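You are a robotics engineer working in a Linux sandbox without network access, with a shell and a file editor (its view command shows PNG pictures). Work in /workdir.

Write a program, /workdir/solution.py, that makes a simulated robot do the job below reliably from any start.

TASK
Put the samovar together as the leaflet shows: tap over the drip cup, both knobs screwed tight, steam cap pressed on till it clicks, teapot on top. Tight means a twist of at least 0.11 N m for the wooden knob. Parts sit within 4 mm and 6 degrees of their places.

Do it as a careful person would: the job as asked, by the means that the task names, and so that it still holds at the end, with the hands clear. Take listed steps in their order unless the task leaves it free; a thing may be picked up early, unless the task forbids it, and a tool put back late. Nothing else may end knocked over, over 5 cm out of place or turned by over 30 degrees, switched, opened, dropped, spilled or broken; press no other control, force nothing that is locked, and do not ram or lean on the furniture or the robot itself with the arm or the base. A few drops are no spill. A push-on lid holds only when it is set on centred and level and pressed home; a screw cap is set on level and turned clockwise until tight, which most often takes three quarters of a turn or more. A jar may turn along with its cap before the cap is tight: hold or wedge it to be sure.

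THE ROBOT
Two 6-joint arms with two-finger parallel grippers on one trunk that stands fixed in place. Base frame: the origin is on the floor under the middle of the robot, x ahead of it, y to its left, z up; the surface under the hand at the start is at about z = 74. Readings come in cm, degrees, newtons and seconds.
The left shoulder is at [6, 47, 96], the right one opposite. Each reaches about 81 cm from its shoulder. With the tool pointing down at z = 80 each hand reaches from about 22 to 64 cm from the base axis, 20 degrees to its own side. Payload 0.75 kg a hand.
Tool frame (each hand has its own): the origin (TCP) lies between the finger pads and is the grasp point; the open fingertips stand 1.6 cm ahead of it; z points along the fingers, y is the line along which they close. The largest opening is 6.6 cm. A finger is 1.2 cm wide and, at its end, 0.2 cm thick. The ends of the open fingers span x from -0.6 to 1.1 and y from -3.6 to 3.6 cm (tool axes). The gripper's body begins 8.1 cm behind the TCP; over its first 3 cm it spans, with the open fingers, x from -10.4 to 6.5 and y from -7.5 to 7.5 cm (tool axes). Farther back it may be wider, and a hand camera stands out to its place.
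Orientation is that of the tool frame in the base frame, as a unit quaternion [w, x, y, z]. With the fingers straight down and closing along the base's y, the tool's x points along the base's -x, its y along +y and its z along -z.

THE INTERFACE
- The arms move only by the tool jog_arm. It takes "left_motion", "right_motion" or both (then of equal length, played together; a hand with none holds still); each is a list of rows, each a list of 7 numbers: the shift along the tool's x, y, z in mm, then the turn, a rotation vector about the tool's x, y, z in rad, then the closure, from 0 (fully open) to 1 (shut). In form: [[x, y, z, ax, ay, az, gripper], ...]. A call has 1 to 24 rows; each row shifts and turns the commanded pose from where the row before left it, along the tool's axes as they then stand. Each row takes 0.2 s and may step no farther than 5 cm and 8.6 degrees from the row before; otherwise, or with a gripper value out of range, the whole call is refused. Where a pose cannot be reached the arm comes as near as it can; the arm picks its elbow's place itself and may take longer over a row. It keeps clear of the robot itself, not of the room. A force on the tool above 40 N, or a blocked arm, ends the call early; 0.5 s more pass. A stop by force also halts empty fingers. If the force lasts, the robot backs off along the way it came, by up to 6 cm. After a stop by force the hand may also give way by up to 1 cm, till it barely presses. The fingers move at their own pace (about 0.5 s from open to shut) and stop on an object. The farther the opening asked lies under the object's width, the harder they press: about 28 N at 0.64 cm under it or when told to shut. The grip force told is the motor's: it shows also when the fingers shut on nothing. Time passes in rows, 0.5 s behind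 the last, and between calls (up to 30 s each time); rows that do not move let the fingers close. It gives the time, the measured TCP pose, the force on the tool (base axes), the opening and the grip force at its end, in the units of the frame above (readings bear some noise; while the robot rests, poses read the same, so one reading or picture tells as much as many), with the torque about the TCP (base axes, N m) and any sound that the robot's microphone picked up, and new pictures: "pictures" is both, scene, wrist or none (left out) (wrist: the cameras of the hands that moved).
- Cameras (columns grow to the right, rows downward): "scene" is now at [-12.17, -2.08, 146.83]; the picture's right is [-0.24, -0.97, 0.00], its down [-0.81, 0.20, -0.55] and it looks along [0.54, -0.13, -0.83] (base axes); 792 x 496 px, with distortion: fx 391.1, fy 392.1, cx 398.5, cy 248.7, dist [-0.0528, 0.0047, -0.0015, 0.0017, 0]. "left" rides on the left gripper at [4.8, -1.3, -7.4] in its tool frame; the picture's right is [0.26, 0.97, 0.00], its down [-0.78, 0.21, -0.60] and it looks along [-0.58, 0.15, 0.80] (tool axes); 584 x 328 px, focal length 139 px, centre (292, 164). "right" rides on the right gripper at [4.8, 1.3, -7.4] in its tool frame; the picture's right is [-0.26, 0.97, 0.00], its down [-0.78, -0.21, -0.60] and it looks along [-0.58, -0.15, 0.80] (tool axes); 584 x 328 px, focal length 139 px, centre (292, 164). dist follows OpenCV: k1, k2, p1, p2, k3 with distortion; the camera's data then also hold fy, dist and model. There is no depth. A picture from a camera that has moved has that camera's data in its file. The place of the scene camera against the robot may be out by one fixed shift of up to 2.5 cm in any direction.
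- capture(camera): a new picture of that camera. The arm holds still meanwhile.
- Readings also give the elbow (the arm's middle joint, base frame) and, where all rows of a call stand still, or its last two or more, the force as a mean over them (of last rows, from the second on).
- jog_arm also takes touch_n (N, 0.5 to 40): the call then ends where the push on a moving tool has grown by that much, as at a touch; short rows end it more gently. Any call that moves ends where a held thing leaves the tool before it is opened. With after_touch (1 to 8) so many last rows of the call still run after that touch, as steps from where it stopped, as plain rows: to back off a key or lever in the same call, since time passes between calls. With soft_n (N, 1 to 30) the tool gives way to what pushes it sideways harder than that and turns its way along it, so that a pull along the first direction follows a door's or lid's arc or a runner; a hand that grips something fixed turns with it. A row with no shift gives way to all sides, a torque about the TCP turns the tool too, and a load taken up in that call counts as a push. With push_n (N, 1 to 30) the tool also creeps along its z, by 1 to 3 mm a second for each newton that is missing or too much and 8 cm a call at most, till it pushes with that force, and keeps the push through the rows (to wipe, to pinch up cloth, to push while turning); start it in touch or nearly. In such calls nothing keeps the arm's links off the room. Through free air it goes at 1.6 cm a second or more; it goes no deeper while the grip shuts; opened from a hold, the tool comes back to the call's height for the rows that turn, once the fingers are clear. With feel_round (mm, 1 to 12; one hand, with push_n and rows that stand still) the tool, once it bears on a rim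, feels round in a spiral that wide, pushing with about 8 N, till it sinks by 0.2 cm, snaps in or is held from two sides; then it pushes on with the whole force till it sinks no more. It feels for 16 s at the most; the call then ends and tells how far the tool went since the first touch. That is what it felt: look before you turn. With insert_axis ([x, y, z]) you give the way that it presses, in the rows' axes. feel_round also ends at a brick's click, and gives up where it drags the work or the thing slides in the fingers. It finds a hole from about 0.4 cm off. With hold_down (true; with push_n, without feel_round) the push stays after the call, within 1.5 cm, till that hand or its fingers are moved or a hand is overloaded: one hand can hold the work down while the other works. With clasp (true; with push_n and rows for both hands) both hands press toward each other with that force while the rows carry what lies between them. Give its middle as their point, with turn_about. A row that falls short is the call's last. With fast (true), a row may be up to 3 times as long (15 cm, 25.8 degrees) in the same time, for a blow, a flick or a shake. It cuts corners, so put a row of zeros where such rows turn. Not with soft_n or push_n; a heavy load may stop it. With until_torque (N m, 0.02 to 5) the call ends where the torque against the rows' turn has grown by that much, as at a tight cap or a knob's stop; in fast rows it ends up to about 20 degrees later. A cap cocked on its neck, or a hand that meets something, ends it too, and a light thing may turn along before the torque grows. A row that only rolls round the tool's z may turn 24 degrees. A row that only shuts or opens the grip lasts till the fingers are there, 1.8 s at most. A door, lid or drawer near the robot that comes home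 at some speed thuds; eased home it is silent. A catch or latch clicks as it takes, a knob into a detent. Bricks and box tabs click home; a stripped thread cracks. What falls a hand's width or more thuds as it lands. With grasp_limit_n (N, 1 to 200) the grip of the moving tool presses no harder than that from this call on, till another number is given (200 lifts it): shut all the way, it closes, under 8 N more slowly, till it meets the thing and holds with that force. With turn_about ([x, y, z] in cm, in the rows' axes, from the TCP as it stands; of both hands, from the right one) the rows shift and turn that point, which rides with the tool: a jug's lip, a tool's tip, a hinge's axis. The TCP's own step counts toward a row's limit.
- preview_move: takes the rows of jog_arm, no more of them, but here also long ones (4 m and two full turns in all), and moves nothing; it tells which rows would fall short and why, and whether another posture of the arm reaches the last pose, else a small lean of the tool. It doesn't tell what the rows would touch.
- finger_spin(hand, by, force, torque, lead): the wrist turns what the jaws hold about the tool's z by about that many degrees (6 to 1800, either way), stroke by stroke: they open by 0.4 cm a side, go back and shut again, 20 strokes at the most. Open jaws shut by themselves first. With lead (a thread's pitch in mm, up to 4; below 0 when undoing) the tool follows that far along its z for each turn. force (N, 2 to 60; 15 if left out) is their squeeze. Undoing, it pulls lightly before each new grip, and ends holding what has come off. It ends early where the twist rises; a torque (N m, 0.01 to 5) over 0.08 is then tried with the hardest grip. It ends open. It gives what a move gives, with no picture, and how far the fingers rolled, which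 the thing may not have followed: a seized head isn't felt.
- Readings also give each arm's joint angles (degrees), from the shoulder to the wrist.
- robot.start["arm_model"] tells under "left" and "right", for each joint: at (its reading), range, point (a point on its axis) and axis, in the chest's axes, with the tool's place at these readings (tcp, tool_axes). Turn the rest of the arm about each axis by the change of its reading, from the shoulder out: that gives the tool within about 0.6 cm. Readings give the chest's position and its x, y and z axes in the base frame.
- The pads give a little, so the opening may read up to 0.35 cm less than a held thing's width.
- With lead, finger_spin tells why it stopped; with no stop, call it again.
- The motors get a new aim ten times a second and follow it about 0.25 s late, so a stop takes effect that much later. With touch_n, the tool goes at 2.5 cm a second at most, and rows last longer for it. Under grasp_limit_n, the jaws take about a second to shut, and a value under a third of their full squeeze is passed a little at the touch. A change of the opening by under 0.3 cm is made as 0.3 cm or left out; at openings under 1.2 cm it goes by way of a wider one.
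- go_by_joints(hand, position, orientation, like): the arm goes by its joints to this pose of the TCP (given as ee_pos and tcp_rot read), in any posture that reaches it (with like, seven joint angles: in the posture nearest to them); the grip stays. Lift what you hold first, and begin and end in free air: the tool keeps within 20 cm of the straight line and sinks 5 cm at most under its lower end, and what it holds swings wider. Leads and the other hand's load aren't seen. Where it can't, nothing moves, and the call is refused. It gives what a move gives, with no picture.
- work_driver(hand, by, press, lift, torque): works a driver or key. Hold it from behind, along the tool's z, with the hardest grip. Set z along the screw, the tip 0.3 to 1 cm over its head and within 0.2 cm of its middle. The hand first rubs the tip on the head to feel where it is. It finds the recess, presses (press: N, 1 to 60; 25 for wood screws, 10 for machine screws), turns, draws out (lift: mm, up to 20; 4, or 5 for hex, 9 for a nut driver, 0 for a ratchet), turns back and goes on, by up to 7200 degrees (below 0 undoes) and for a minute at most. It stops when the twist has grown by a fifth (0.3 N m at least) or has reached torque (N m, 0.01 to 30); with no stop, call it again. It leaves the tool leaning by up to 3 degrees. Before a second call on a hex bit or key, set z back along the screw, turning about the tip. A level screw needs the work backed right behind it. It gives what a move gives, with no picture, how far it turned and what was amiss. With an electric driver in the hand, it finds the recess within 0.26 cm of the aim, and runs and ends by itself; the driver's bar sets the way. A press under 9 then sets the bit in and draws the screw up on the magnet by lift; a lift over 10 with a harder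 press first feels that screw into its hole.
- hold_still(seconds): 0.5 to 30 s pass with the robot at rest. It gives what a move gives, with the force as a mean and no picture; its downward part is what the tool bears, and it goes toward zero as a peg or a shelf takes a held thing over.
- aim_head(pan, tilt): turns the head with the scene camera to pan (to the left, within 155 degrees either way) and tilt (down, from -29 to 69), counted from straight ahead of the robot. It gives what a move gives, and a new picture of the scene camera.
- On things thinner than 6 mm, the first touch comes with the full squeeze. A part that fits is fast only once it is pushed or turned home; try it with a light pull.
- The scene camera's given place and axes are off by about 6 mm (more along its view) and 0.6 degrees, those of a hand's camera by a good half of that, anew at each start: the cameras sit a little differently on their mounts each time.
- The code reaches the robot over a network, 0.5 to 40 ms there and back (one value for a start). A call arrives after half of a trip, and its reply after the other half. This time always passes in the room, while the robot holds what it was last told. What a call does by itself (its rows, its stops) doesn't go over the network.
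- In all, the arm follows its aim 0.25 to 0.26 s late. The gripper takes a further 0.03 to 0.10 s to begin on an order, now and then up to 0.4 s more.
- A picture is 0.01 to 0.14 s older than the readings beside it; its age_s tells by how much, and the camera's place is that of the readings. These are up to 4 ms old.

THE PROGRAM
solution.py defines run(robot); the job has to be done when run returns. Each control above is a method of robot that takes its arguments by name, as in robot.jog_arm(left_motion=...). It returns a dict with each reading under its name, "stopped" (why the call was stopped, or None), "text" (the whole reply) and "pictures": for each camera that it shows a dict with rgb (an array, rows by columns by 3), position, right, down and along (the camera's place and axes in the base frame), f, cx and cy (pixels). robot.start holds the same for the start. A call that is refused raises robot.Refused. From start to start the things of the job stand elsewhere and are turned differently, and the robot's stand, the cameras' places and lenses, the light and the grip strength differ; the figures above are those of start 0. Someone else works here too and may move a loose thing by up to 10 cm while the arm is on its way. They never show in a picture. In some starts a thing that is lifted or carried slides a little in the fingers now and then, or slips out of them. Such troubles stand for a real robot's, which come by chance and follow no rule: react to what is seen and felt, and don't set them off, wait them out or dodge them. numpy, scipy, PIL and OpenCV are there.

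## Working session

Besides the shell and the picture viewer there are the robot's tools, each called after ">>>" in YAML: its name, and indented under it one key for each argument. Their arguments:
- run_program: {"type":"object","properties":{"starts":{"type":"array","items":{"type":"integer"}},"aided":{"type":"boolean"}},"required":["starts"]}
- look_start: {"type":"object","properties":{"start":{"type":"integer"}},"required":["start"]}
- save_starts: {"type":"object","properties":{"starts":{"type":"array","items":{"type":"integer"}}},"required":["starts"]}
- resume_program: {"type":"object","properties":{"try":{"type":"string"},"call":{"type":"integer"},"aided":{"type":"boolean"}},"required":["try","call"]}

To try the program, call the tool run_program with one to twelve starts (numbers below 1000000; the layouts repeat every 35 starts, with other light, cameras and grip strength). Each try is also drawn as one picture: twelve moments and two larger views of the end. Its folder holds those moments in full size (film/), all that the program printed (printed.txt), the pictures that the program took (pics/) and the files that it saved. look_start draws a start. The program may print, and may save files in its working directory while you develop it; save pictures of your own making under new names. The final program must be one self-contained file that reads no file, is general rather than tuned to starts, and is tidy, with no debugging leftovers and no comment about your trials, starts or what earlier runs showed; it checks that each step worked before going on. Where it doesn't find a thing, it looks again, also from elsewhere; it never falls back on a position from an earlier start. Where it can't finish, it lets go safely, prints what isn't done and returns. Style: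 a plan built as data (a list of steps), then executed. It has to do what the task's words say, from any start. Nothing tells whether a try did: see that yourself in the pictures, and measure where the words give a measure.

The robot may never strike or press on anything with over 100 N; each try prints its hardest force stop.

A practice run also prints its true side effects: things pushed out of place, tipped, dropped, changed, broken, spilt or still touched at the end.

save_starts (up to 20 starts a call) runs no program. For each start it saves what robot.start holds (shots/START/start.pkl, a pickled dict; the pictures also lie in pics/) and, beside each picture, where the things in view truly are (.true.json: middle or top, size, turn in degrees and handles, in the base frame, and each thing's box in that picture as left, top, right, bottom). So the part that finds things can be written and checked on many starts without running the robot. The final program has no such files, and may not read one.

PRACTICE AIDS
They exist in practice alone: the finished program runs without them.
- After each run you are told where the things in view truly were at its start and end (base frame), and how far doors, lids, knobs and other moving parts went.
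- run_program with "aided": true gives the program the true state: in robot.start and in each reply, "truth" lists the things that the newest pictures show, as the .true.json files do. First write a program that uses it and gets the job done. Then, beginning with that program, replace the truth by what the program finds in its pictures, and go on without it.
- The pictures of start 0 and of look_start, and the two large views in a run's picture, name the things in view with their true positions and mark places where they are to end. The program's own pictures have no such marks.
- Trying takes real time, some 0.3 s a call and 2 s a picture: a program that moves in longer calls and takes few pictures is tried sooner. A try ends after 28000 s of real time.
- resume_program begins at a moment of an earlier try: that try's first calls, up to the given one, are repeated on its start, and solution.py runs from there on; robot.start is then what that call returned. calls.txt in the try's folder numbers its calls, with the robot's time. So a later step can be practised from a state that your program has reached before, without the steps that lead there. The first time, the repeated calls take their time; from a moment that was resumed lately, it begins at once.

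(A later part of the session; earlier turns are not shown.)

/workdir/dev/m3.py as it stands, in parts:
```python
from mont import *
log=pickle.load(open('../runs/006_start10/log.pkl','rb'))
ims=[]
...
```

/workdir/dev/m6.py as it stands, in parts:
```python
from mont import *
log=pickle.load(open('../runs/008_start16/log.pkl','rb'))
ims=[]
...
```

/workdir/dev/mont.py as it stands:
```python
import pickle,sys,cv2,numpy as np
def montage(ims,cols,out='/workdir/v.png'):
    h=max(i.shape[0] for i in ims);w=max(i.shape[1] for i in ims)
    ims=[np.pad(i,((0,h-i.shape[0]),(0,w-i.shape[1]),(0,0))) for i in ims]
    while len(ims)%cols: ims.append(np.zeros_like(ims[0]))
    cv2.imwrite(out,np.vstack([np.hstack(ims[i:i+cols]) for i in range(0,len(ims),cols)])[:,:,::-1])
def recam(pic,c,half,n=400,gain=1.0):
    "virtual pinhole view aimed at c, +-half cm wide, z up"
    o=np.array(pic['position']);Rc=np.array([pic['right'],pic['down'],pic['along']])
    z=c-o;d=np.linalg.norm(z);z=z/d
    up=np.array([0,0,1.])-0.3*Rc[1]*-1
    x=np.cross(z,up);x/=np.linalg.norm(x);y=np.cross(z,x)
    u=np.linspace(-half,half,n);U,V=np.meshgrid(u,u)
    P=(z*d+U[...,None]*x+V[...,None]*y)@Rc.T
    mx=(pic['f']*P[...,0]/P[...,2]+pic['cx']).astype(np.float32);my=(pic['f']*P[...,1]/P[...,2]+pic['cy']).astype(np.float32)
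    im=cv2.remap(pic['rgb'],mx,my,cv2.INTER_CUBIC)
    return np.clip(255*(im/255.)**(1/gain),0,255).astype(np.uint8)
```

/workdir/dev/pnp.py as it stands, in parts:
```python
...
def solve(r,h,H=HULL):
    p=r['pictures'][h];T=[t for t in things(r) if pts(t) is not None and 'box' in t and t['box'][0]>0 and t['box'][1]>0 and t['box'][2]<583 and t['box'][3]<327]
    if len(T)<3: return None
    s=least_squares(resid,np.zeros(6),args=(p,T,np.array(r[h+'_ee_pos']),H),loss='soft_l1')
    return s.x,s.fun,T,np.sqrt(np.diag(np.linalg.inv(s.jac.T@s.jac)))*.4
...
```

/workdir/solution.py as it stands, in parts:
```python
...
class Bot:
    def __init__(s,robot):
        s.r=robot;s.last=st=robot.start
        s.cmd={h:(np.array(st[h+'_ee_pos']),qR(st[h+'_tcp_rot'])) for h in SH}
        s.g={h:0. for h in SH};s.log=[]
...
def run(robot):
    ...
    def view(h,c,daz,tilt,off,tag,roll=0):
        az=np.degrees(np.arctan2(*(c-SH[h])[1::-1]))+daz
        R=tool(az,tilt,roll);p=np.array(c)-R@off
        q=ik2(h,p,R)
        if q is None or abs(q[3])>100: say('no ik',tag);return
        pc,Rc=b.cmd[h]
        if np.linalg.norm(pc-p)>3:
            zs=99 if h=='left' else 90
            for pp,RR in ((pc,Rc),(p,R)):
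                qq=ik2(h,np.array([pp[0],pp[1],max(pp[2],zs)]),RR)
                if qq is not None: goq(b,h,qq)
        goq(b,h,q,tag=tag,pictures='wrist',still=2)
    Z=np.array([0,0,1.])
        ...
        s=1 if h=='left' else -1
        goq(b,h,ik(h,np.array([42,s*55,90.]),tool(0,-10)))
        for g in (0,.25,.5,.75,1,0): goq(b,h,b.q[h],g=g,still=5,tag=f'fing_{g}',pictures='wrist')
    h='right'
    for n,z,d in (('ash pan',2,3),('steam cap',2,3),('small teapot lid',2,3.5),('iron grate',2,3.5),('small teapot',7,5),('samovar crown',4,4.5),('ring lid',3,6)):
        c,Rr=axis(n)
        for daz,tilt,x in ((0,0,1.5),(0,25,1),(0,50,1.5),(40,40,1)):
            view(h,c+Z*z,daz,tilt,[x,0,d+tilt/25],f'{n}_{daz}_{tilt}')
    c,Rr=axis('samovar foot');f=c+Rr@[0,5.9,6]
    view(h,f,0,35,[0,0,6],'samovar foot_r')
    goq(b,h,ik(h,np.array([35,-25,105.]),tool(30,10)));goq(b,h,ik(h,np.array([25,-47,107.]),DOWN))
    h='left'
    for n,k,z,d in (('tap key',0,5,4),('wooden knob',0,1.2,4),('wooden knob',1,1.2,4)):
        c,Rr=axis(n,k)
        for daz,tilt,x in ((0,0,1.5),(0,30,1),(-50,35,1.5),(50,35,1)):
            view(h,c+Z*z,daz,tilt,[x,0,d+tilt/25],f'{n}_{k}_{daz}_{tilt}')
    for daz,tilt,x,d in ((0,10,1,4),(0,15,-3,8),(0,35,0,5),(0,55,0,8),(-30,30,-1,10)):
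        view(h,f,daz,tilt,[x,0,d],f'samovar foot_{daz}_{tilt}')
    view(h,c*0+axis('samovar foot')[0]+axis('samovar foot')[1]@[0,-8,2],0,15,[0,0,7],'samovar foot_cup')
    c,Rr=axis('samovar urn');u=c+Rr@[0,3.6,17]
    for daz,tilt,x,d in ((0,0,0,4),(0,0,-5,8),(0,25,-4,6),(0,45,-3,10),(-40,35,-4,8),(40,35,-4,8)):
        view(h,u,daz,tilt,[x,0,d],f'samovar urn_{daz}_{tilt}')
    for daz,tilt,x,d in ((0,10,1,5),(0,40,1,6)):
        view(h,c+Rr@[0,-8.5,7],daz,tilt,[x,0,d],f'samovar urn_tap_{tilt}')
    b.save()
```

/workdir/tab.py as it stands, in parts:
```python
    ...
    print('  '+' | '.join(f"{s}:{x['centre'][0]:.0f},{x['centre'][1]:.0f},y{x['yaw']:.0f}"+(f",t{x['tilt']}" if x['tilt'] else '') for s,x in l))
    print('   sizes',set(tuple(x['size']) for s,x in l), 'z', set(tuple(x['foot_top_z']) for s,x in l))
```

```bash
cd /workdir/dev
mkdir -p src; cat > src/10_geometry.py <<'E'
# ---------------------------------------------------------------- geometry
# Lengths are in cm. A pose is a 4 x 4 matrix; most helpers also take stacks of them.

X, Y, Z = np.eye(3)


def turn(axis, degrees):
    """The pose that turns about an axis through the origin."""
    degrees = np.asarray(degrees, float)
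    vectors = np.radians(degrees).reshape(-1, 1) * axis
    out = np.tile(np.eye(4), (len(vectors), 1, 1))
    out[:, :3, :3] = Rotation.from_rotvec(vectors).as_matrix()
    return out.reshape(degrees.shape + (4, 4))


def shift(*vector):
    out = np.eye(4)
    out[:3, 3] = np.hstack(vector)
    return out


def apply(pose, points):
    return points @ np.swapaxes(pose[..., :3, :3], -1, -2) + pose[..., None, :3, 3]


def nudge(pose, step):
    """Shift a pose by step[:3] and turn it about its origin by step[3:] (rad), in base axes."""
    out = pose.copy()
    out[:3, :3] = Rotation.from_rotvec(step[3:]).as_matrix() @ pose[:3, :3]
    out[:3, 3] += step[:3]
    return out


def between(start, end):
    """The step that nudges start to end."""
    spin = Rotation.from_matrix(end[:3, :3] @ start[:3, :3].T).as_rotvec()
    return np.r_[end[:3, 3] - start[:3, 3], spin]


def unit(vectors):
    return vectors / np.maximum(norm(vectors, axis=-1, keepdims=True), 1e-9)


def wrap(degrees):
    return (degrees + 180) % 360 - 180


def heading(vector):
    return np.degrees(np.arctan2(vector[..., 1], vector[..., 0]))


def lean(pose):
    """Degrees between a pose's z and the vertical."""
    return np.degrees(np.arccos(np.clip(pose[2, 2], -1, 1)))
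E
cat > src/00_head.py <<'E'
import itertools

import cv2
import numpy as np
from numpy.linalg import inv, norm
from scipy.spatial.transform import Rotation


E
cat > src/30_marks.py <<'E'
# ---------------------------------------------------------------- marks
# A mark is a run of points on a part's edge. Each row holds a point, the edge's direction, the way
# outward across it, the side from which it shows, and the tint in which the inside exceeds the outside.

BRIGHT, DARK, WARM, COOL, LINE, GLINT = range(6)
TINTS = np.array([[.4, .4, .2], [-.2, -.6, -.2], [.9, -.4, -.5], [-.9, .4, .5], [.4, .4, .2], [-.3, -.3, -.4]])


def mark(points, along, outward, facing, tint):
    columns = [np.broadcast_to(column, points.shape) for column in (points, along, outward, facing)]
    return np.hstack(columns + [np.full((len(points), 1), tint)])


def ring(radius, z, tint, side=0, at=(0, 0)):
    """A level circle, seen all round (side 0) or only on its near (1) or far (-1) side."""
    angles = np.linspace(0, 2 * np.pi, int(16 + 10 * radius), endpoint=False)
    out = np.c_[np.cos(angles), np.sin(angles), 0 * angles]
    return mark(out * radius + [*at, z], np.cross(Z, out), out, side * out if side else Z, tint)


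def line(start, end, outward, tint, facing=(0, 0, 0), pitch=.4):
    start, end = np.array(start, float), np.array(end, float)
    count = int(np.ceil(norm(end - start) / pitch)) + 1
    points = np.linspace(start, end, count + 2)[1:-1]
    return mark(points, unit(end - start), np.array(outward, float), np.array(facing, float), tint)


def outline(profile, tint, eye, frame=np.eye(4), pitch=.3):
    """The outline of a body turned from (radius, z) points, rising, about the z of frame."""
    eye = apply(inv(frame), eye[None])[0]
    rows = [np.zeros((0, 13))]
    for (r0, z0), (r1, z1) in zip(profile, profile[1:]):
        flare = (r1 - r0) / (z1 - z0)
        cosine = (r0 + flare * (eye[2] - z0)) / max(np.hypot(*eye[:2]), 1e-6)
        if abs(cosine) < .97:
            for angle in np.arctan2(eye[1], eye[0]) + np.array([1, -1]) * np.arccos(cosine):
                out = np.array([np.cos(angle), np.sin(angle), 0])
                ends = apply(frame, np.array([out * r0 + Z * z0, out * r1 + Z * z1]))
                rows.append(line(*ends, frame[:3, :3] @ (out - flare * Z), tint, pitch=pitch))
    return np.vstack(rows)


def hidden(points, eye, drums):
    """Which points lie behind or in upright drums (x, y, radius, bottom, top) as seen from eye."""
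    out = np.zeros(len(points), bool)
    ray = eye - points
    rise = np.where(abs(ray[:, 2]) < 1e-6, 1e-6, ray[:, 2])
    flat = np.maximum((ray[:, :2] ** 2).sum(1), 1e-9)
    for x, y, radius, bottom, top in drums:
        cuts = (np.array([[bottom], [top]]) - points[:, 2]) / rise
        first, last = np.maximum(cuts.min(0), 0), np.minimum(cuts.max(0), 1)
        offset = points[:, :2] - (x, y)
        nearest = np.clip(-(offset * ray[:, :2]).sum(1) / flat, first, np.maximum(first, last))
        out |= (first < last) & (norm(offset + nearest[:, None] * ray[:, :2], axis=1) < radius)
    return out
E
cat > src/40_vision.py <<'E'
# ---------------------------------------------------------------- vision

class Picture:
    """A camera's picture with the camera's pose (x right, y down, z along)."""

    def __init__(self, data, pose=None):
        self.rgb = np.asarray(data['rgb'], np.float32)
        self.focal = np.array([data['f'], data.get('fy', data['f'])])
        self.centre = np.array([data['cx'], data['cy']], float)
        self.dist = np.array(data.get('dist', np.zeros(5)), float)
        if pose is None:
            pose = np.eye(4)
            pose[:3, :3] = Rotation.from_matrix(np.c_[data['right'], data['down'], data['along']]).as_matrix()
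            pose[:3, 3] = data['position']
        self.pose = pose
        self.free = np.ones(self.rgb.shape[:2], np.uint8)
        self.blurred = {}

    def project(self, points):
        local = (points - self.pose[:3, 3]) @ self.pose[:3, :3]
        flat = local[..., :2] / np.maximum(local[..., 2:], .05)
        if self.dist.any():
            k1, k2, p1, p2, k3 = self.dist
            x, y = np.moveaxis(np.clip(flat, -2, 2), -1, 0)
            square = x * x + y * y
            gain = 1 + square * (k1 + square * (k2 + square * k3))
            flat = np.stack([x * gain + 2 * p1 * x * y + p2 * (square + 2 * x * x),
                             y * gain + 2 * p2 * x * y + p1 * (square + 2 * y * y)], -1)
        return flat * self.focal + self.centre - .5

    def on_level(self, pixels, z):
        """Where the rays through pixels meet the level z."""
        pixels = np.asarray(pixels, float).reshape(-1, 1, 2)
        flat = cv2.undistortPoints((pixels + .5 - self.centre) / self.focal, np.eye(3), self.dist)[:, 0]
        rays = np.c_[flat, np.ones(len(flat))] @ self.pose[:3, :3].T
        return self.pose[:3, 3] + rays * (z - self.pose[2, 3]) / np.minimum(rays[:, 2:], -1e-3)

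    def sees(self, pixels):
        height, width = self.free.shape
        column, row = np.moveaxis(np.rint(np.clip(pixels, -9, 9999)).astype(int), -1, 0)
        inside = (column > 1) & (column < width - 2) & (row > 1) & (row < height - 2)
        return inside & (self.free[row * inside, column * inside] > 0)

    def colours(self, pixels, blur):
        if blur not in self.blurred:
            self.blurred[blur] = cv2.GaussianBlur(self.rgb, (0, 0), blur)
        grid = pixels.reshape(-1, pixels.shape[-2], 2).astype(np.float32)
        pieces = [cv2.remap(self.blurred[blur], grid[i:i + 30000], None, cv2.INTER_LINEAR,
                            borderMode=cv2.BORDER_REPLICATE) for i in range(0, len(grid), 30000)]
        return np.vstack(pieces).reshape(pixels.shape[:-1] + (3,))

    def response(self, pixels, normals, tints, blur):
        """How strongly the picture shows each mark at pixels (mark, trial, 2)."""
        reach = normals[:, None] * max(blur, .9)
        weights = TINTS[tints][:, None]
        inner, outer = ((self.colours(pixels + sign * reach, blur) * weights).sum(-1) for sign in (-1, 1))
        out = inner - outer
        thin = tints >= LINE
        if thin.any():
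            inner, middle, outer = ((self.colours(pixels[thin] + k * reach[thin], blur) * weights[thin]).sum(-1)
                                    for k in (-1.7, 0, 1.7))
            out[thin] = (inner + outer - 2 * middle - .5 * abs(inner - outer)) * blur * 1.5
        return out


def placed_marks(picture, shape, pose, screens=()):
    """A shape's marks that should show: base points, pixels, outward normals in the picture and tints."""
    eye = apply(inv(pose), picture.pose[None, :3, 3])[0]
    marks = shape.marks(eye)
    marks = marks[((eye - marks[:, :3]) * marks[:, 9:12]).sum(1) >= 0]
    marks = marks[~hidden(marks[:, :3], eye, shape.opaque)]
    points = apply(pose, marks[:, :3])
    pixels = picture.project(points)
    keep = picture.sees(pixels)
    for other, other_pose in screens:
        back = inv(other_pose)
        keep &= ~hidden(apply(back, points), apply(back, picture.pose[None, :3, 3])[0], other.screen)
    marks, points, pixels = marks[keep], points[keep], pixels[keep]
    along, outward = (picture.project(points + .02 * marks[:, k:k + 3] @ pose[:3, :3].T) - pixels for k in (3, 6))
    normals = unit(along[:, ::-1] * [1, -1])
    normals *= np.where((normals * outward).sum(1) < 0, -1, 1)[:, None]
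    return points, pixels, normals, marks[:, 12].astype(int)


def edge_offsets(picture, pixels, normals, tints, reach, blur):
    """How far along its normal each mark's edge lies, in pixels, and how plain it is (0 to 1)."""
    trials = np.arange(-reach - .5, reach + .6, .5)
    strength = picture.response(pixels[:, None] + normals[:, None] * trials[:, None], normals, tints, blur)
    peak = (strength[:, 1:-1] >= strength[:, :-2]) & (strength[:, 1:-1] > strength[:, 2:])
    merit = np.where(peak, strength[:, 1:-1], 0) * np.exp(-(trials[1:-1] / reach) ** 2)
    best = merit.argmax(1) + 1
    before, top, after = (strength[np.arange(len(best)), best + k] for k in (-1, 0, 1))
    offsets = trials[best] + .25 * np.clip((before - after) / np.minimum(before - 2 * top + after, -1e-6), -2, 2)
    return offsets, np.clip((top - 3) / 9, 0, 1) * (merit.max(1) > 0)


def pixel_slopes(picture, points, normals, origin):
    """How each mark moves along its normal for a nudge of the part about origin."""
    pixels = picture.project(points)
    slopes = np.stack([((picture.project(points + .01 * axis) - pixels) * normals).sum(1) / .01
                       for axis in np.eye(3)], 1)
    return np.hstack([slopes, np.cross(points - origin, slopes)])


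def refine(picture, shape, pose, prior, doubt, screens=(), rounds=((5, 1.5), (3, 1.), (2, .7), (1.5, .7), (1.5, .7))):
    """Fit a shape to the picture's edges, starting at pose and held by a prior with covariance doubt.

    Returns the pose, the picture's information about it, the share of marks found and their number.
    """
    stiffness = inv(doubt)
    for reach, blur in rounds:
        points, pixels, normals, tints = placed_marks(picture, shape, pose, screens)
        if len(points) < 8:
            return pose, np.zeros((6, 6)), 0., 0
        offsets, plain = edge_offsets(picture, pixels, normals, tints, reach, blur)
        slopes = pixel_slopes(picture, points, normals, pose[:3, 3])
        pull, step, misses = between(pose, prior), np.zeros(6), offsets * .4
        for _ in range(5):
            weights = plain / (1 + (misses / (.3 * reach)) ** 2) ** 2 / (.5 + .1 * reach ** 2)
            information = slopes.T * weights @ slopes
            step = np.linalg.solve(information + stiffness, slopes.T * weights @ offsets + stiffness @ pull)
            misses = offsets - slopes @ step
        pose = nudge(pose, step)
    found = plain * np.exp(-(misses / .8) ** 2)
    return pose, information, found.mean(), len(points)


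def search(picture, shape, guess, span, yaws=(0,), screens=(), count=4):
    """The best few poses of a shape among level shifts within span of guess, and turns by yaws."""
    pitch = 1.6 * norm(guess[:3, 3] + shape.height * guess[:3, 2] - picture.pose[:3, 3]) / picture.focal[0]
    steps = np.arange(-np.ceil(span / pitch), np.ceil(span / pitch) + 1) * pitch
    shifts = np.stack(np.meshgrid(steps, steps, [0], indexing='ij'), -1).reshape(-1, 3)
    found = []
    for yaw in yaws:
        pose = nudge(guess, np.r_[0, 0, 0, 0, 0, np.radians(yaw)])
        points, _, normals, tints = placed_marks(picture, shape, pose, screens)
        if len(points) < 8:
            continue
        pick = slice(None, None, len(points) // 150 + 1)
        pixels = picture.project(points[pick, None] + shifts)
        merit = np.tanh(picture.response(pixels, normals[pick], tints[pick], 1.5) / 20) * picture.sees(pixels)
        merit = merit.mean(0).reshape(len(steps), -1).astype(np.float32)
        peaks = np.flatnonzero(merit == cv2.dilate(merit, np.ones((5, 5))))
        found += [(merit.flat[k], shift(shifts[k]) @ pose) for k in peaks[np.argsort(-merit.flat[peaks])[:count]]]
    return [pose for _, pose in sorted(found, key=lambda item: -item[0])[:count]]
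E
cat > cal.py <<'E'
import pickle,sys,glob
for f in ('00_head','10_geometry','30_marks','40_vision'): exec(open(f'/workdir/dev/src/{f}.py').read())
from mont import montage
np.set_printoptions(precision=2,suppress=True,linewidth=160)
class Sh:
    def __init__(s,marks,height,opaque=(),outl=None): s.m=np.vstack(marks) if len(marks) else np.zeros((0,13));s.height=height;s.opaque=opaque;s.outl=outl;s.screen=opaque
    def marks(s,eye): return s.m if s.outl is None else np.vstack([s.m]+[outline(p,t,eye,*f) for p,t,*f in s.outl])
def qpose(r,h):
    q=r[h+'_tcp_rot'];T=np.eye(4);T[:3,:3]=Rotation.from_quat([q[1],q[2],q[3],q[0]]).as_matrix();T[:3,3]=r[h+'_ee_pos'];return T
FING=np.array([[-.5,-.1,1.8],[1.2,-.1,1.8],[1.2,.3,1.8],[-2.8,.4,-5],[-2.8,2.8,-5],[2.2,2.3,-3.3],[2.2,.4,-3.3],[3.1,2.8,-4.6],[3.1,.4,-4.6],[2.5,2.8,-7],[-2.5,.4,-7],[2.5,.4,-7]])
def mkpic(r,h):
    p=Picture(r['pictures'][h])
    if h!='scene':
        T=qpose(r,h)
        for s in (1,-1):
            px=p.project(apply(T,(FING+[0,r[h+'_width']/2,0])*[1,s,1]))
            cv2.fillConvexPoly(p.free,cv2.convexHull(np.clip(px,-3000,3000).astype(np.int32)),0)
        p.free=cv2.erode(p.free,np.ones((7,7)));p.free[285:]=0
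    return p
OFF={'samovar foot':[0,5.9,0],'samovar urn':[0,3.6,0]}
def tpose(t):
    return shift(t['centre'][0],t['centre'][1],t['foot_top_z'][0])@turn(Z,t['yaw'])@shift(OFF.get(t['name'],[0,0,0]))
def overlay(p,shape,pose,half,n=380,screens=(),zc=None,dots=True):
    c=pose[:3,3]+pose[:3,2]*(shape.height*.6 if zc is None else zc);o=p.pose[:3,3]
    z=unit(c-o);d=norm(c-o);x=unit(np.cross(z,Z+.3*p.pose[:3,1]));y=np.cross(z,x)
    u=np.linspace(-half,half,n);U,V=np.meshgrid(u,u)
    im=cv2.remap(p.rgb,p.project(c+U[...,None]*x+V[...,None]*y).astype(np.float32),None,cv2.INTER_CUBIC)
    im=np.clip(255*(np.maximum(im,0)/255)**.75,0,255).astype(np.uint8)
    P,px,nr,ti=placed_marks(p,shape,pose,screens)
    if len(P) and dots:
        off,pl=edge_offsets(p,px,nr,ti,1.5,.7)
        for Q,a,b in zip(P-o,off,pl):
            uv=(np.array([Q@x,Q@y])/(Q@z)*d/half+1)*(n-1)/2
            cv2.circle(im,tuple(np.rint(uv*4).astype(int)),5,(0,0,255) if b>.3 and abs(a)<.7 else (255,0,0),-1,cv2.LINE_AA,2)
    return im
def views(name,runs,maxd=25,mind=0):
    for run in runs:
        for tag,r,cmd in pickle.load(open(f'/workdir/runs/{run}/log.pkl','rb')):
            for h in r['pictures']:
                if h=='scene': continue
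                for t in r.get('truth',[]):
                    if t['name']!=name or (t['tilt']>10 and 'knob' not in name): continue
                    p=mkpic(r,h);c=np.array(t['centre'])
                    if 'samovar' in name: c=tpose(t)[:3,3]+Z*(t['size'][2]-1)
                    if mind<norm(c-p.pose[:3,3])<maxd and p.sees(p.project(c[None]))[0]: yield tag,p,t
def calibrate(name,build,par,runs,half,maxd=20,yaws=(0,),fixed=(),show=10,posef=tpose,its=4,minscore=.35,out=None):
    V=[];shape=build(par);doubt=np.diag(np.r_[[2.]*3,np.radians([3,3,6])]**2)
    for tag,p,t in views(name,runs,maxd):
        g=posef(t);best=None
        for c in search(p,shape,g,2.5,yaws):
            f=refine(p,shape,c,g,doubt)
            if best is None or f[2]*f[3]>best[2]*best[3]: best=f
        if best and best[2]>minscore*.5 and best[3]>25: V.append([tag,p,g,best[0],best[2]])
    keys=[k for k in par if k not in fixed]
    for it in range(its):
        H=np.eye(len(keys))*4;G=np.zeros(len(keys));shape=build(par);reach=3 if it<its-2 else 1.5
        for v in V:
            tag,p,g,pose,_=v
            pose,_,v[4],n=refine(p,shape,pose,g,doubt,rounds=((reach,1.),(reach,.7)));v[3]=pose
            if v[4]<minscore*(.5 if it<2 else 1): continue
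            P,px,nr,ti=placed_marks(p,shape,pose);off,pl=edge_offsets(p,px,nr,ti,reach,.7)
            J=pixel_slopes(p,P,nr,pose[:3,3]);K=[]
            eye=apply(inv(pose),p.pose[None,:3,3])[0];M0=shape.marks(eye)[:,:3];L=apply(inv(pose),P)
            idx=np.argmin(norm(L[:,None]-M0[None],axis=2),1)
            for k in keys:
                for e in (1e-4,-1e-4):
                    M1=build({**par,k:par[k]+e}).marks(eye)[:,:3]
                    if len(M1)==len(M0): break
                K.append((((M1-M0)[idx]/e)@pose[:3,:3].T*J[:,:3]).sum(1))
            K=np.array(K).T;w=pl/(1+(off/(.5*reach))**2)**2
            A=J.T*w@J+inv(doubt);B=J.T*w@K
            H+=K.T*w@K-B.T@inv(A)@B;G+=K.T*w@off-B.T@inv(A)@(J.T*w@off+inv(doubt)@between(pose,g))
        d=np.linalg.solve(H,G)
        for k,x in zip(keys,d): par[k]+=x
    sd=np.sqrt(np.diag(inv(H)))
    print(name,len(V),'views; scores',np.array([v[4] for v in V]))
    print('  '+', '.join(f'{k}={par[k]:.2f}({s:.2f})' for k,s in zip(keys,sd)))
    V.sort(key=lambda v:norm(v[1].pose[:3,3]-v[3][:3,3]))
    pick=V[:len(V)*3//4+1];pick=[pick[i] for i in np.unique(np.linspace(0,len(pick)-1,show).astype(int))]
    return [overlay(v[1],build(par),v[3],half) for v in pick],V
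RUNS=['005_start10','006_start10','008_start16','008_start10']
E
cat > c1.py <<'E'
from cal import *
ims=[]
ims+=calibrate('ash pan',lambda p:Sh([ring(p['ro'],2,BRIGHT),ring(p['ri'],2,DARK),ring(p['rh'],p['zh'],BRIGHT)],2),dict(ro=2.6,ri=2.42,rh=.55,zh=2.0),RUNS,3.5,fixed=('ro',),show=5)[0]
ims+=calibrate('iron grate',lambda p:Sh([ring(3.35,p['zt'],DARK,-1),ring(3.35,0,DARK,1)],2.8,[(0,0,.7,0,2.8)]),dict(zt=.4),RUNS,4.2,show=5)[0]
ims+=calibrate('small teapot lid',lambda p:Sh([ring(2.8,p['zt'],BRIGHT,-1),ring(2.8,.6,BRIGHT,1),ring(p['rl'],p['zl'],LINE)],3.3,[(0,0,.9,2,3.3),(0,0,2,.6,1.3)]),dict(zt=.8,rl=2.6,zl=.9),RUNS,3.7,show=5)[0]
ims+=calibrate('samovar crown',lambda p:Sh([ring(4.25,4.5,WARM),ring(p['rh'],p['zh'],DARK)],4.5),dict(rh=2.45,zh=3.),RUNS,5.3,show=5)[0]
montage(ims,5)
E
time python3 c1.py
```

```text
ash pan 15 views; scores [0.79 0.8  0.92 0.82 0.77 0.87 0.75 0.82 0.81 0.78 0.67 0.76 0.82 0.75 0.66]
  ri=2.39(0.01), rh=0.52(0.01), zh=1.98(0.01)
iron grate 19 views; scores [0.92 0.94 0.95 0.31 0.89 0.96 0.94 0.91 0.98 0.98 0.93 0.93 0.96 0.92 0.96 0.96 0.95 0.95 0.97]
  zt=0.29(0.05)
small teapot lid 16 views; scores [0.73 0.55 0.7  0.64 0.66 0.37 0.74 0.69 0.78 0.8  0.61 0.69 0.71 0.71 0.49 0.65]
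  zt=0.55(0.05), rl=2.59(0.01), zl=0.86(0.02)
samovar crown 9 views; scores [0.57 0.91 0.22 0.31 0.46 0.97 0.98 0.78 0.93]
  rh=2.57(0.01), zh=3.19(0.02)
real	0m3.945s
user	0m3.586s
sys	0m0.453s
```

View /workdir/v.png

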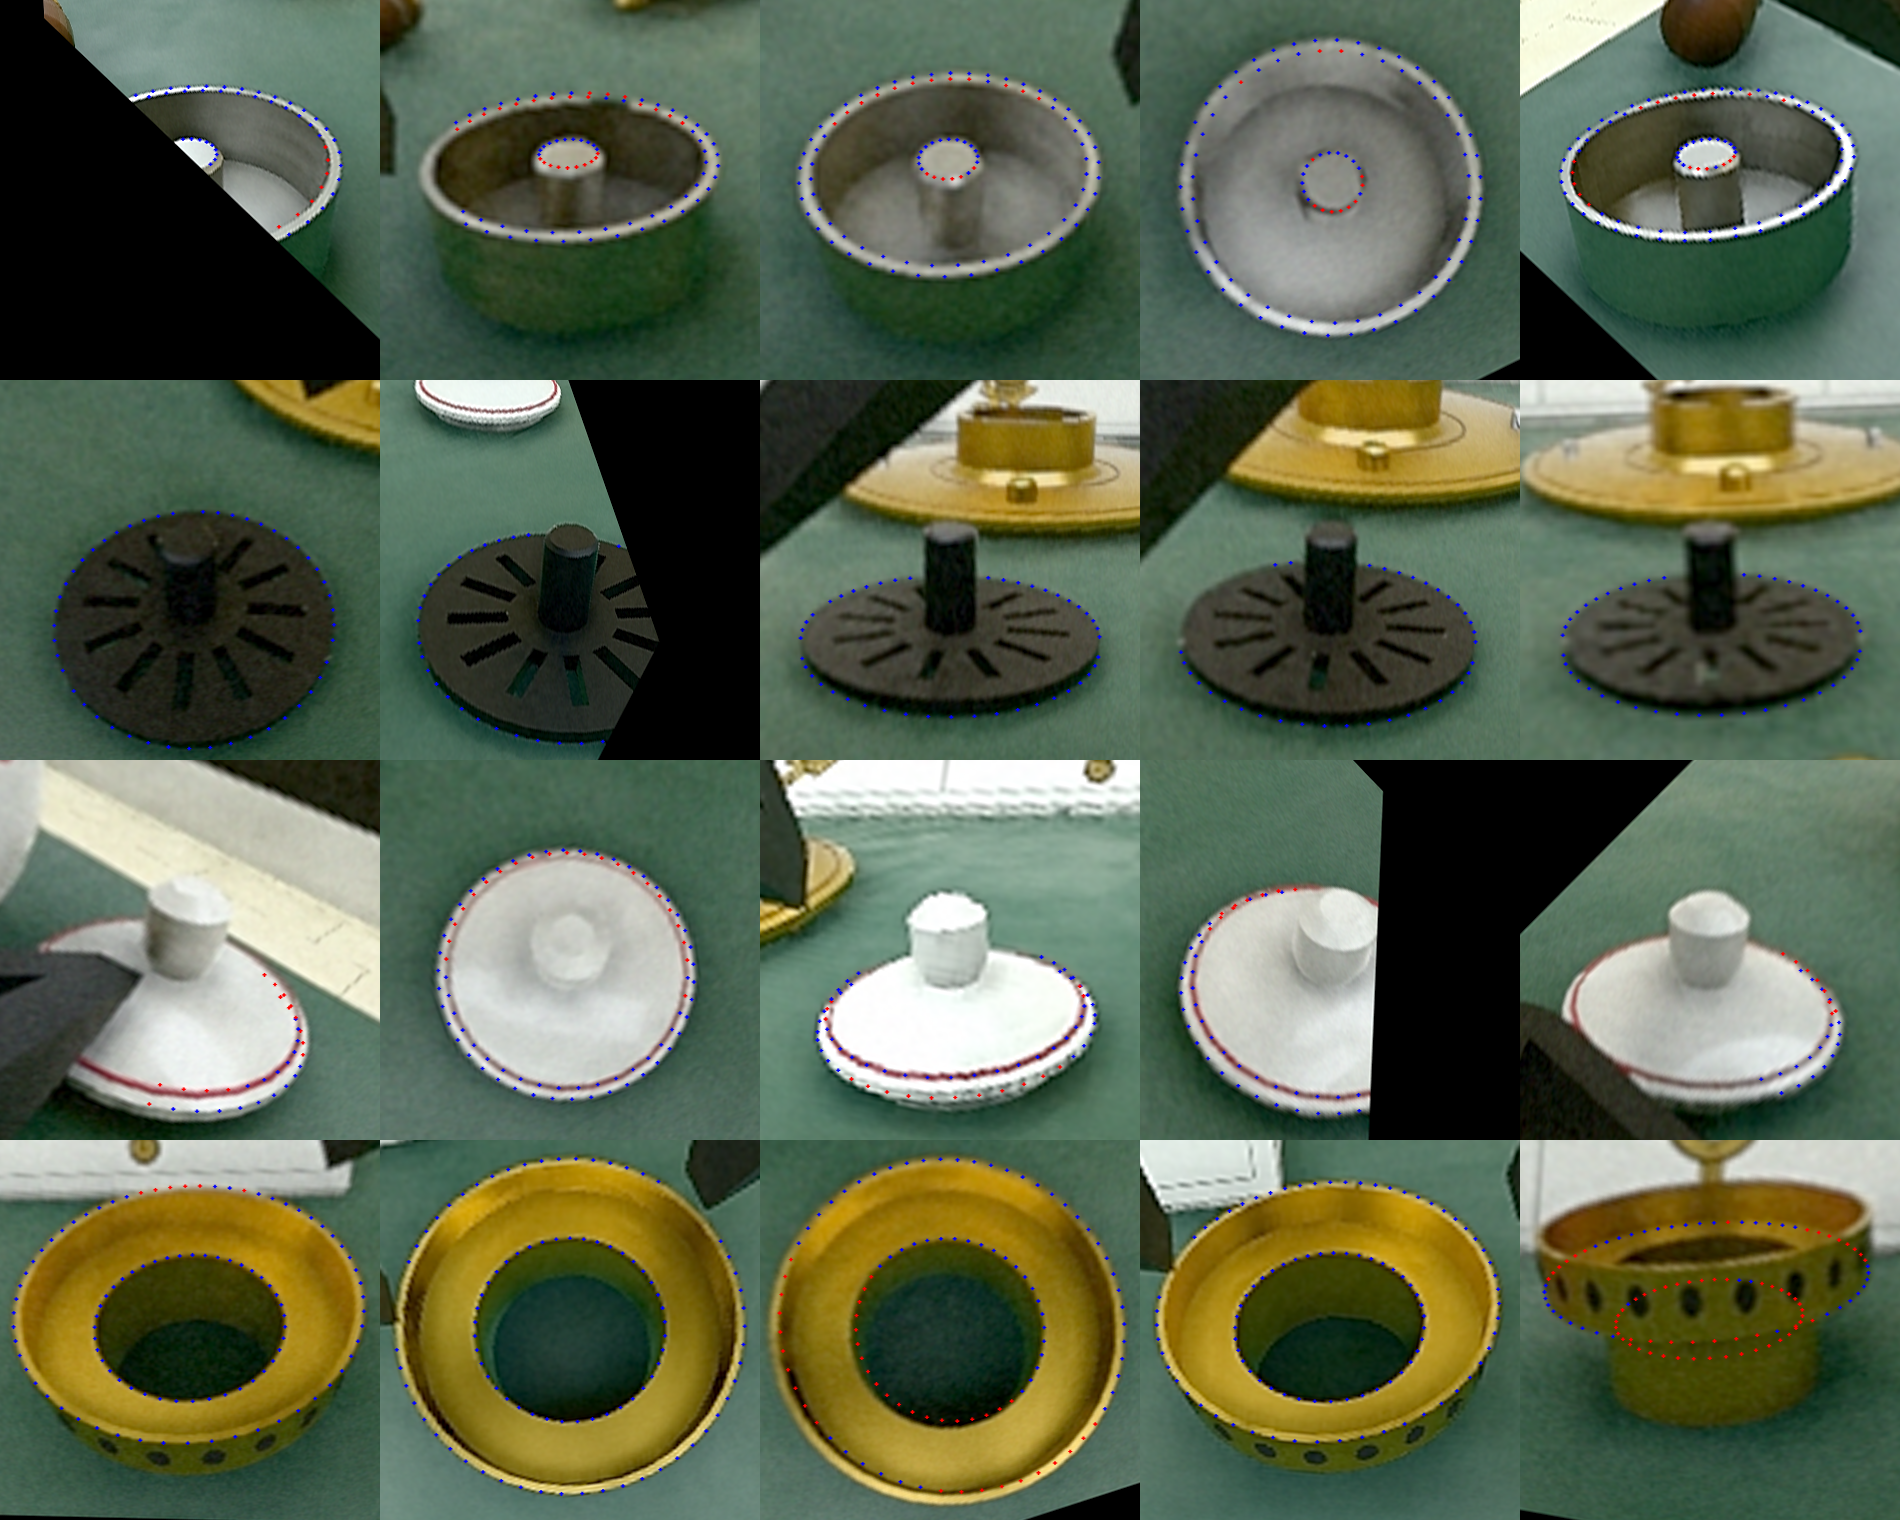

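```bash
cd /workdir/dev; python3 - <<'E'
s=open('src/40_vision.py').read()
i=s.index('def search(')
s=s[:i]+'''def search(picture, shape, guess, span, yaws=(0,), screens=(), depths=(-.9, 0, .9), count=5):
    """The best few poses of a shape among shifts across the view within span of guess, turns and depths."""
    sight = guess[:3, 3] + shape.height * guess[:3, 2] - picture.pose[:3, 3]
    pitch = 1.6 * norm(sight) / picture.focal[0]
    steps = np.arange(-np.ceil(span / pitch), np.ceil(span / pitch) + 1) * pitch
    across = unit(np.cross(picture.pose[:3, 1], sight))
    shifts = (steps[:, None, None] * across + steps[:, None] * np.cross(unit(sight), across)).reshape(-1, 3)
    found = []
    for yaw, depth in itertools.product(yaws, depths):
        pose = nudge(guess, np.r_[depth * unit(sight), 0, 0, np.radians(yaw)])
        points, _, normals, tints = placed_marks(picture, shape, pose, screens)
        if len(points) < 8:
            continue
        pick = slice(None, None, len(points) // 120 + 1)
        pixels = picture.project(points[pick, None] + shifts)
        merit = np.tanh(picture.response(pixels, normals[pick], tints[pick], 1.5) / 20) * picture.sees(pixels)
        merit = merit.mean(0).reshape(len(steps), -1).astype(np.float32)
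        peaks = np.flatnonzero(merit == cv2.dilate(merit, np.ones((5, 5))))
        found += [(merit.flat[k], shift(shifts[k]) @ pose) for k in peaks[np.argsort(-merit.flat[peaks])[:3]]]
    return [pose for _, pose in sorted(found, key=lambda item: -item[0])[:count]]
'''
open('src/40_vision.py','w').write(s)
E
cat > c2.py <<'E'
from cal import *
ims=[]
def lid(p):
    m=[ring(8.1,p['ze'],WARM),ring(p['r1'],p['z1'],LINE),ring(p['r2'],p['z2'],LINE),ring(p['ri'],3.4,DARK),ring(p['ro'],3.4,BRIGHT,1),
       ring(p['rn'],p['zn'],DARK,at=(0,-p['yn']))]
    st=[([(p['rs'],p['z1']+.15),(p['rs'],p['zs'])],COOL,shift(s*p['xs'],0,0)) for s in(1,-1)]
    m+=[ring(p['rs'],p['zs'],COOL,-1,at=(s*p['xs'],0)) for s in (1,-1)]
    return Sh(m,3.4,[(0,0,2.3,1.2,3.3)],st)
ims+=calibrate('ring lid',lid,dict(ze=.9,r1=7.5,z1=1.05,r2=3.9,z2=1.3,ri=2.55,ro=2.9,rn=.3,zn=2.,yn=5.4,rs=.3,zs=2.,xs=6.1),RUNS,9,show=4,maxd=26)[0]
def foot(p):
    m=[ring(p['ro'],6.2,BRIGHT),ring(p['ri'],6.2,DARK),ring(p['rc'],p['zc'],WARM,at=(0,-p['yc']))]
    for k in range(4):
        R=turn(Z,90*k)[:3,:3];m.append(line(R@[-6,6,p['zp']],R@[6,6,p['zp']],R@Y,WARM))
    m+=[line([s*p['wt'],-7,p['zt']],[s*p['wt'],-13,p['zt']],s*X,WARM) for s in (1,-1)]
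    return Sh(m,6.2,[(0,0,3.4,1.8,6.1),(0,0,4.1,1.8,5.5)])
ims+=calibrate('samovar foot',foot,dict(ro=4.25,ri=3.6,rc=2.5,zc=2.,yc=15.3,zp=1.7,wt=2.1,zt=1.),RUNS,9,show=4,maxd=28,minscore=.25)[0]
def urn(p):
    m=[ring(p['ro'],p['zr'],WARM,-1),ring(p['ri'],p['zr'],DARK),ring(p['co'],17.8,BRIGHT),ring(p['ci'],17.8,DARK),ring(p['so'],p['zs'],WARM,at=(0,-p['ys'])),ring(p['si'],p['zs'],DARK,at=(0,-p['ys']))]
    h=[([(p['rh'],-2.2),(p['rh'],2.2)],WARM,shift(s*(12.5-p['rh']),0,p['zh'])@turn(X,90)) for s in (1,-1)]
    return Sh(m,17.8,[(0,0,1.9,3,17.7),(0,0,7.3,3,12)],h)
ims+=calibrate('samovar urn',urn,dict(ro=8.,ri=7.5,zr=12.8,co=2.3,ci=2.,so=1.1,si=.6,zs=6.5,ys=12.2,rh=.8,zh=11.),RUNS,13,show=4,maxd=28,minscore=.25)[0]
montage(ims,4)
E
sed -i 's/n=380/n=440/' cal.py; time python3 c2.py
```

```text
ring lid 11 views; scores [0.87 0.73 0.86 0.78 0.66 0.7  0.78 0.85 0.87 0.74 0.74]
  ze=0.89(0.01), r1=7.56(0.01), z1=0.99(0.01), r2=3.97(0.01), z2=1.01(0.01), ri=2.55(0.01), ro=2.94(0.01), rn=0.33(0.01), zn=1.77(0.03), yn=5.48(0.02), rs=0.29(0.01), zs=1.67(0.02), xs=6.18(0.01)
samovar foot 16 views; scores [0.72 0.71 0.65 0.46 0.69 0.79 0.63 0.78 0.73 0.74 0.7  0.62 0.74 0.7  0.65 0.66]
  ro=4.22(0.01), ri=3.61(0.01), rc=2.24(0.26), zc=2.51(0.23), yc=14.96(0.30), zp=1.67(0.02), wt=2.04(0.01), zt=1.30(0.03)
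samovar urn 17 views; scores [0.87 0.83 0.88 0.38 0.64 0.8  0.78 0.72 0.71 0.82 0.88 0.77 0.68 0.69 0.73 0.72 0.51]
  ro=8.05(0.01), ri=7.45(0.01), zr=12.96(0.01), co=2.49(0.01), ci=2.10(0.01), so=1.16(0.01), si=0.67(0.01), zs=6.50(0.08), ys=12.25(0.03), rh=0.87(0.01), zh=10.47(0.02)
real	0m6.243s
user	0m6.148s
sys	0m0.335s
```

View /workdir/v.png

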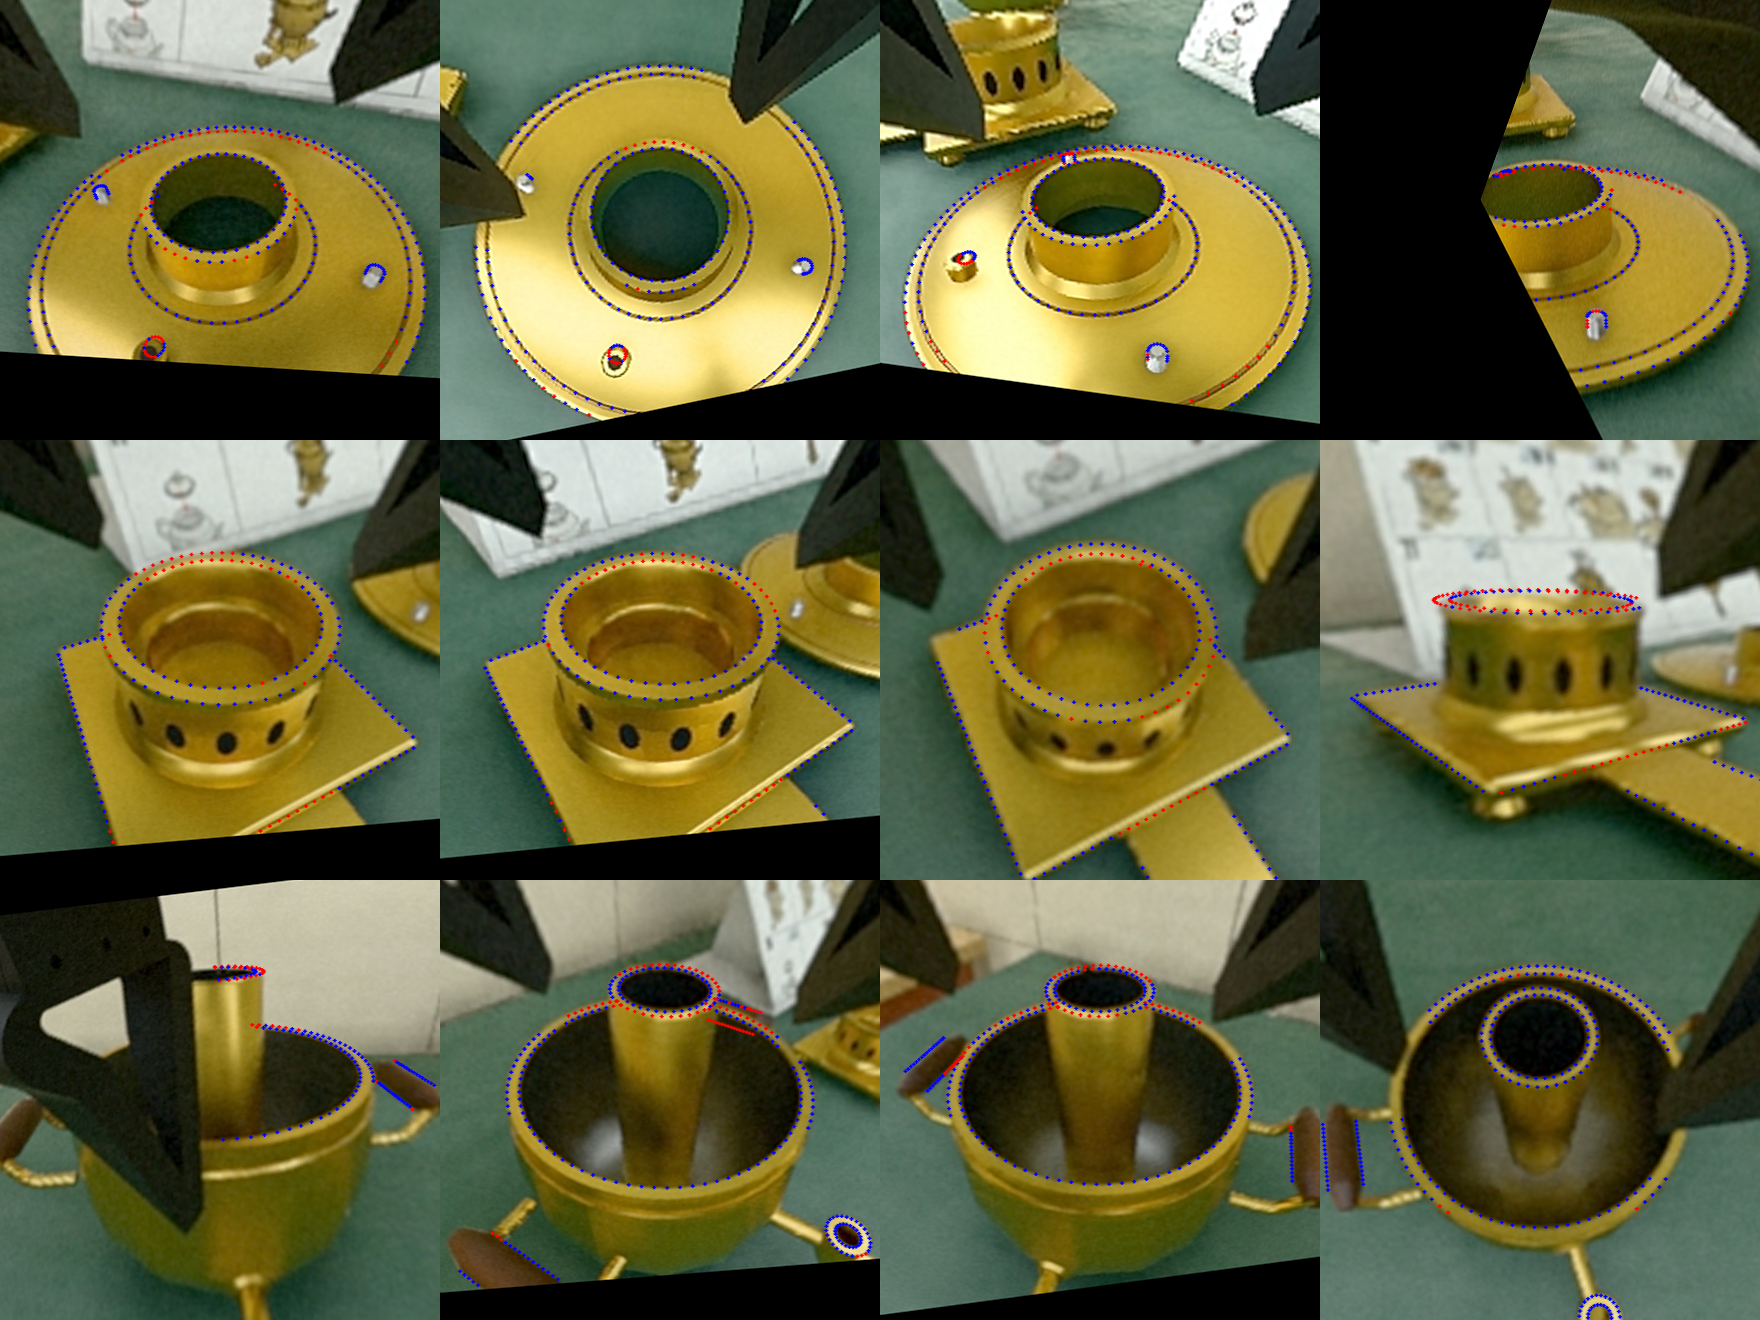

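```bash
cd /workdir/dev; cat > c3.py <<'E'
from cal import *
ims=[]
def pot(p):
    prof=[(p['r1'],1.),(p['r2'],2.2),(4.4,3.4),(p['r4'],4.8),(p['r5'],6.)]
    m=[ring(p['ro'],7.9,BRIGHT,-1),ring(p['ri'],7.9,DARK)]
    return Sh(m,7.9,[(0,0,2.2,1,7.7)],[(prof,BRIGHT)])
def potpose(t): return tpose(t)@shift(-.3,0,0)
ims+=calibrate('small teapot',pot,dict(r1=3.3,r2=4.1,r4=4.2,r5=3.5,ro=2.9,ri=2.35),RUNS,8.5,show=5,maxd=24,minscore=.2)[0]
def key(p):
    bow=[(p['w0'],p['z0']),(1.6,p['z1']),(p['w2'],p['z2']),(0,6.3)]
    m=[ring(.9,p['zc'],WARM)]
    for s in (1,-1):
      for (x0,z0),(x1,z1) in zip(bow,bow[1:]):
        n=unit(np.array([s*(z1-z0),0,x0-x1]))
        for f in (1,-1):
            a,b=[s*x0,f*p['t'],z0],[s*x1,f*p['t'],z1]
            m.append(line(a,b,n+f*Y,WARM,pitch=.25))
    class K(Sh):
        def marks(s,eye):
            M=s.m;out=M[:,6:9];f=out*Y;n=out-f;v=eye-M[:,:3]
            sil=((v*f).sum(1)*(v*n).sum(1)<0)|(M[:,11]>0)
            return np.vstack([M[sil],outline([(p['r0'],0),(p['r1'],2.4)],WARM,eye)])
    return K(m,6.3,[(0,0,.85,2.6,2.9)])
ims+=calibrate('tap key',key,dict(w0=.6,z0=3.2,z1=4.5,w2=1.3,z2=5.7,zc=3.,t=.3,r0=.45,r1=.6),RUNS,4,show=5,maxd=20,minscore=.2)[0]
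def knob(p):
    prof=[(p['r0'],0),(p['r0'],p['z1']),(1.25,p['z2']),(p['r3'],p['z3']),(p['r4'],3.6)]
    return Sh([ring(p['r0'],0,WARM,0)*[1,1,1,1,1,1,1,1,1,0,0,0,1],ring(p['r4'],3.6,WARM,0)*[1,1,1,1,1,1,1,1,1,0,0,0,1]],3.6,[(0,0,.9,0.03,3.55)],[(prof,WARM)])
def kpose(t): return shift(t['centre'])@turn(Z,t['yaw'])@turn(KA,KS*92)@shift(0,0,-1.8)
for KA,KS in ((Y,1),):
    ims+=calibrate('wooden knob',knob,dict(r0=1.05,z1=1.1,z2=1.5,r3=1.25,z3=2.9,r4=.7),RUNS,2.8,show=5,maxd=16,minscore=.2,posef=kpose,its=5)[0]
def cap(p):
    return Sh([ring(.95,p['z1'],WARM,0),ring(.95,0,WARM,1)],2.1,[(0,0,.5,0,1.9)],[([(.95,0),(.95,p['z1']),(p['r2'],2.1)],WARM)])
ims+=calibrate('steam cap',cap,dict(z1=1.6,r2=.4),RUNS,2,show=5,maxd=18,minscore=.2)[0]
montage(ims,5)
E
sed -i 's/n=440/n=340/' cal.py; time python3 c3.py
```

```text
small teapot 18 views; scores [0.94 0.66 0.8  0.78 0.79 0.78 0.8  0.8  0.78 0.7  0.46 0.73 0.22 0.62 0.57 0.61 0.78 0.98]
  r1=2.97(0.12), r2=4.03(0.04), r4=4.35(0.03), r5=3.55(0.06), ro=2.67(0.02), ri=2.26(0.01)
tap key 13 views; scores [0.78 0.89 0.8  0.87 0.86 0.75 0.9  0.73 0.85 0.89 0.93 0.86 0.89]
  w0=0.81(0.26), z0=3.04(0.43), z1=4.33(0.06), w2=1.46(0.03), z2=5.64(0.04), zc=2.64(0.06), t=0.27(0.02), r0=0.45(0.02), r1=0.60(0.02)
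wooden knob 15 views; scores [0.77 0.85 0.68 0.62 0.58 0.7  0.15 0.77 0.74 0.67 0.7  0.82 0.76 0.68 0.68]
  r0=1.02(0.01), z1=1.15(0.06), z2=1.60(0.06), r3=1.26(0.02), z3=3.08(0.03), r4=0.66(0.04)
steam cap 15 views; scores [0.8  0.78 0.93 0.8  0.89 0.89 0.87 0.78 0.71 0.71 0.72 0.78 0.82 0.8  0.8 ]
  z1=1.59(0.02), r2=0.43(0.03)
real	0m6.869s
user	0m6.832s
sys	0m0.343s
```

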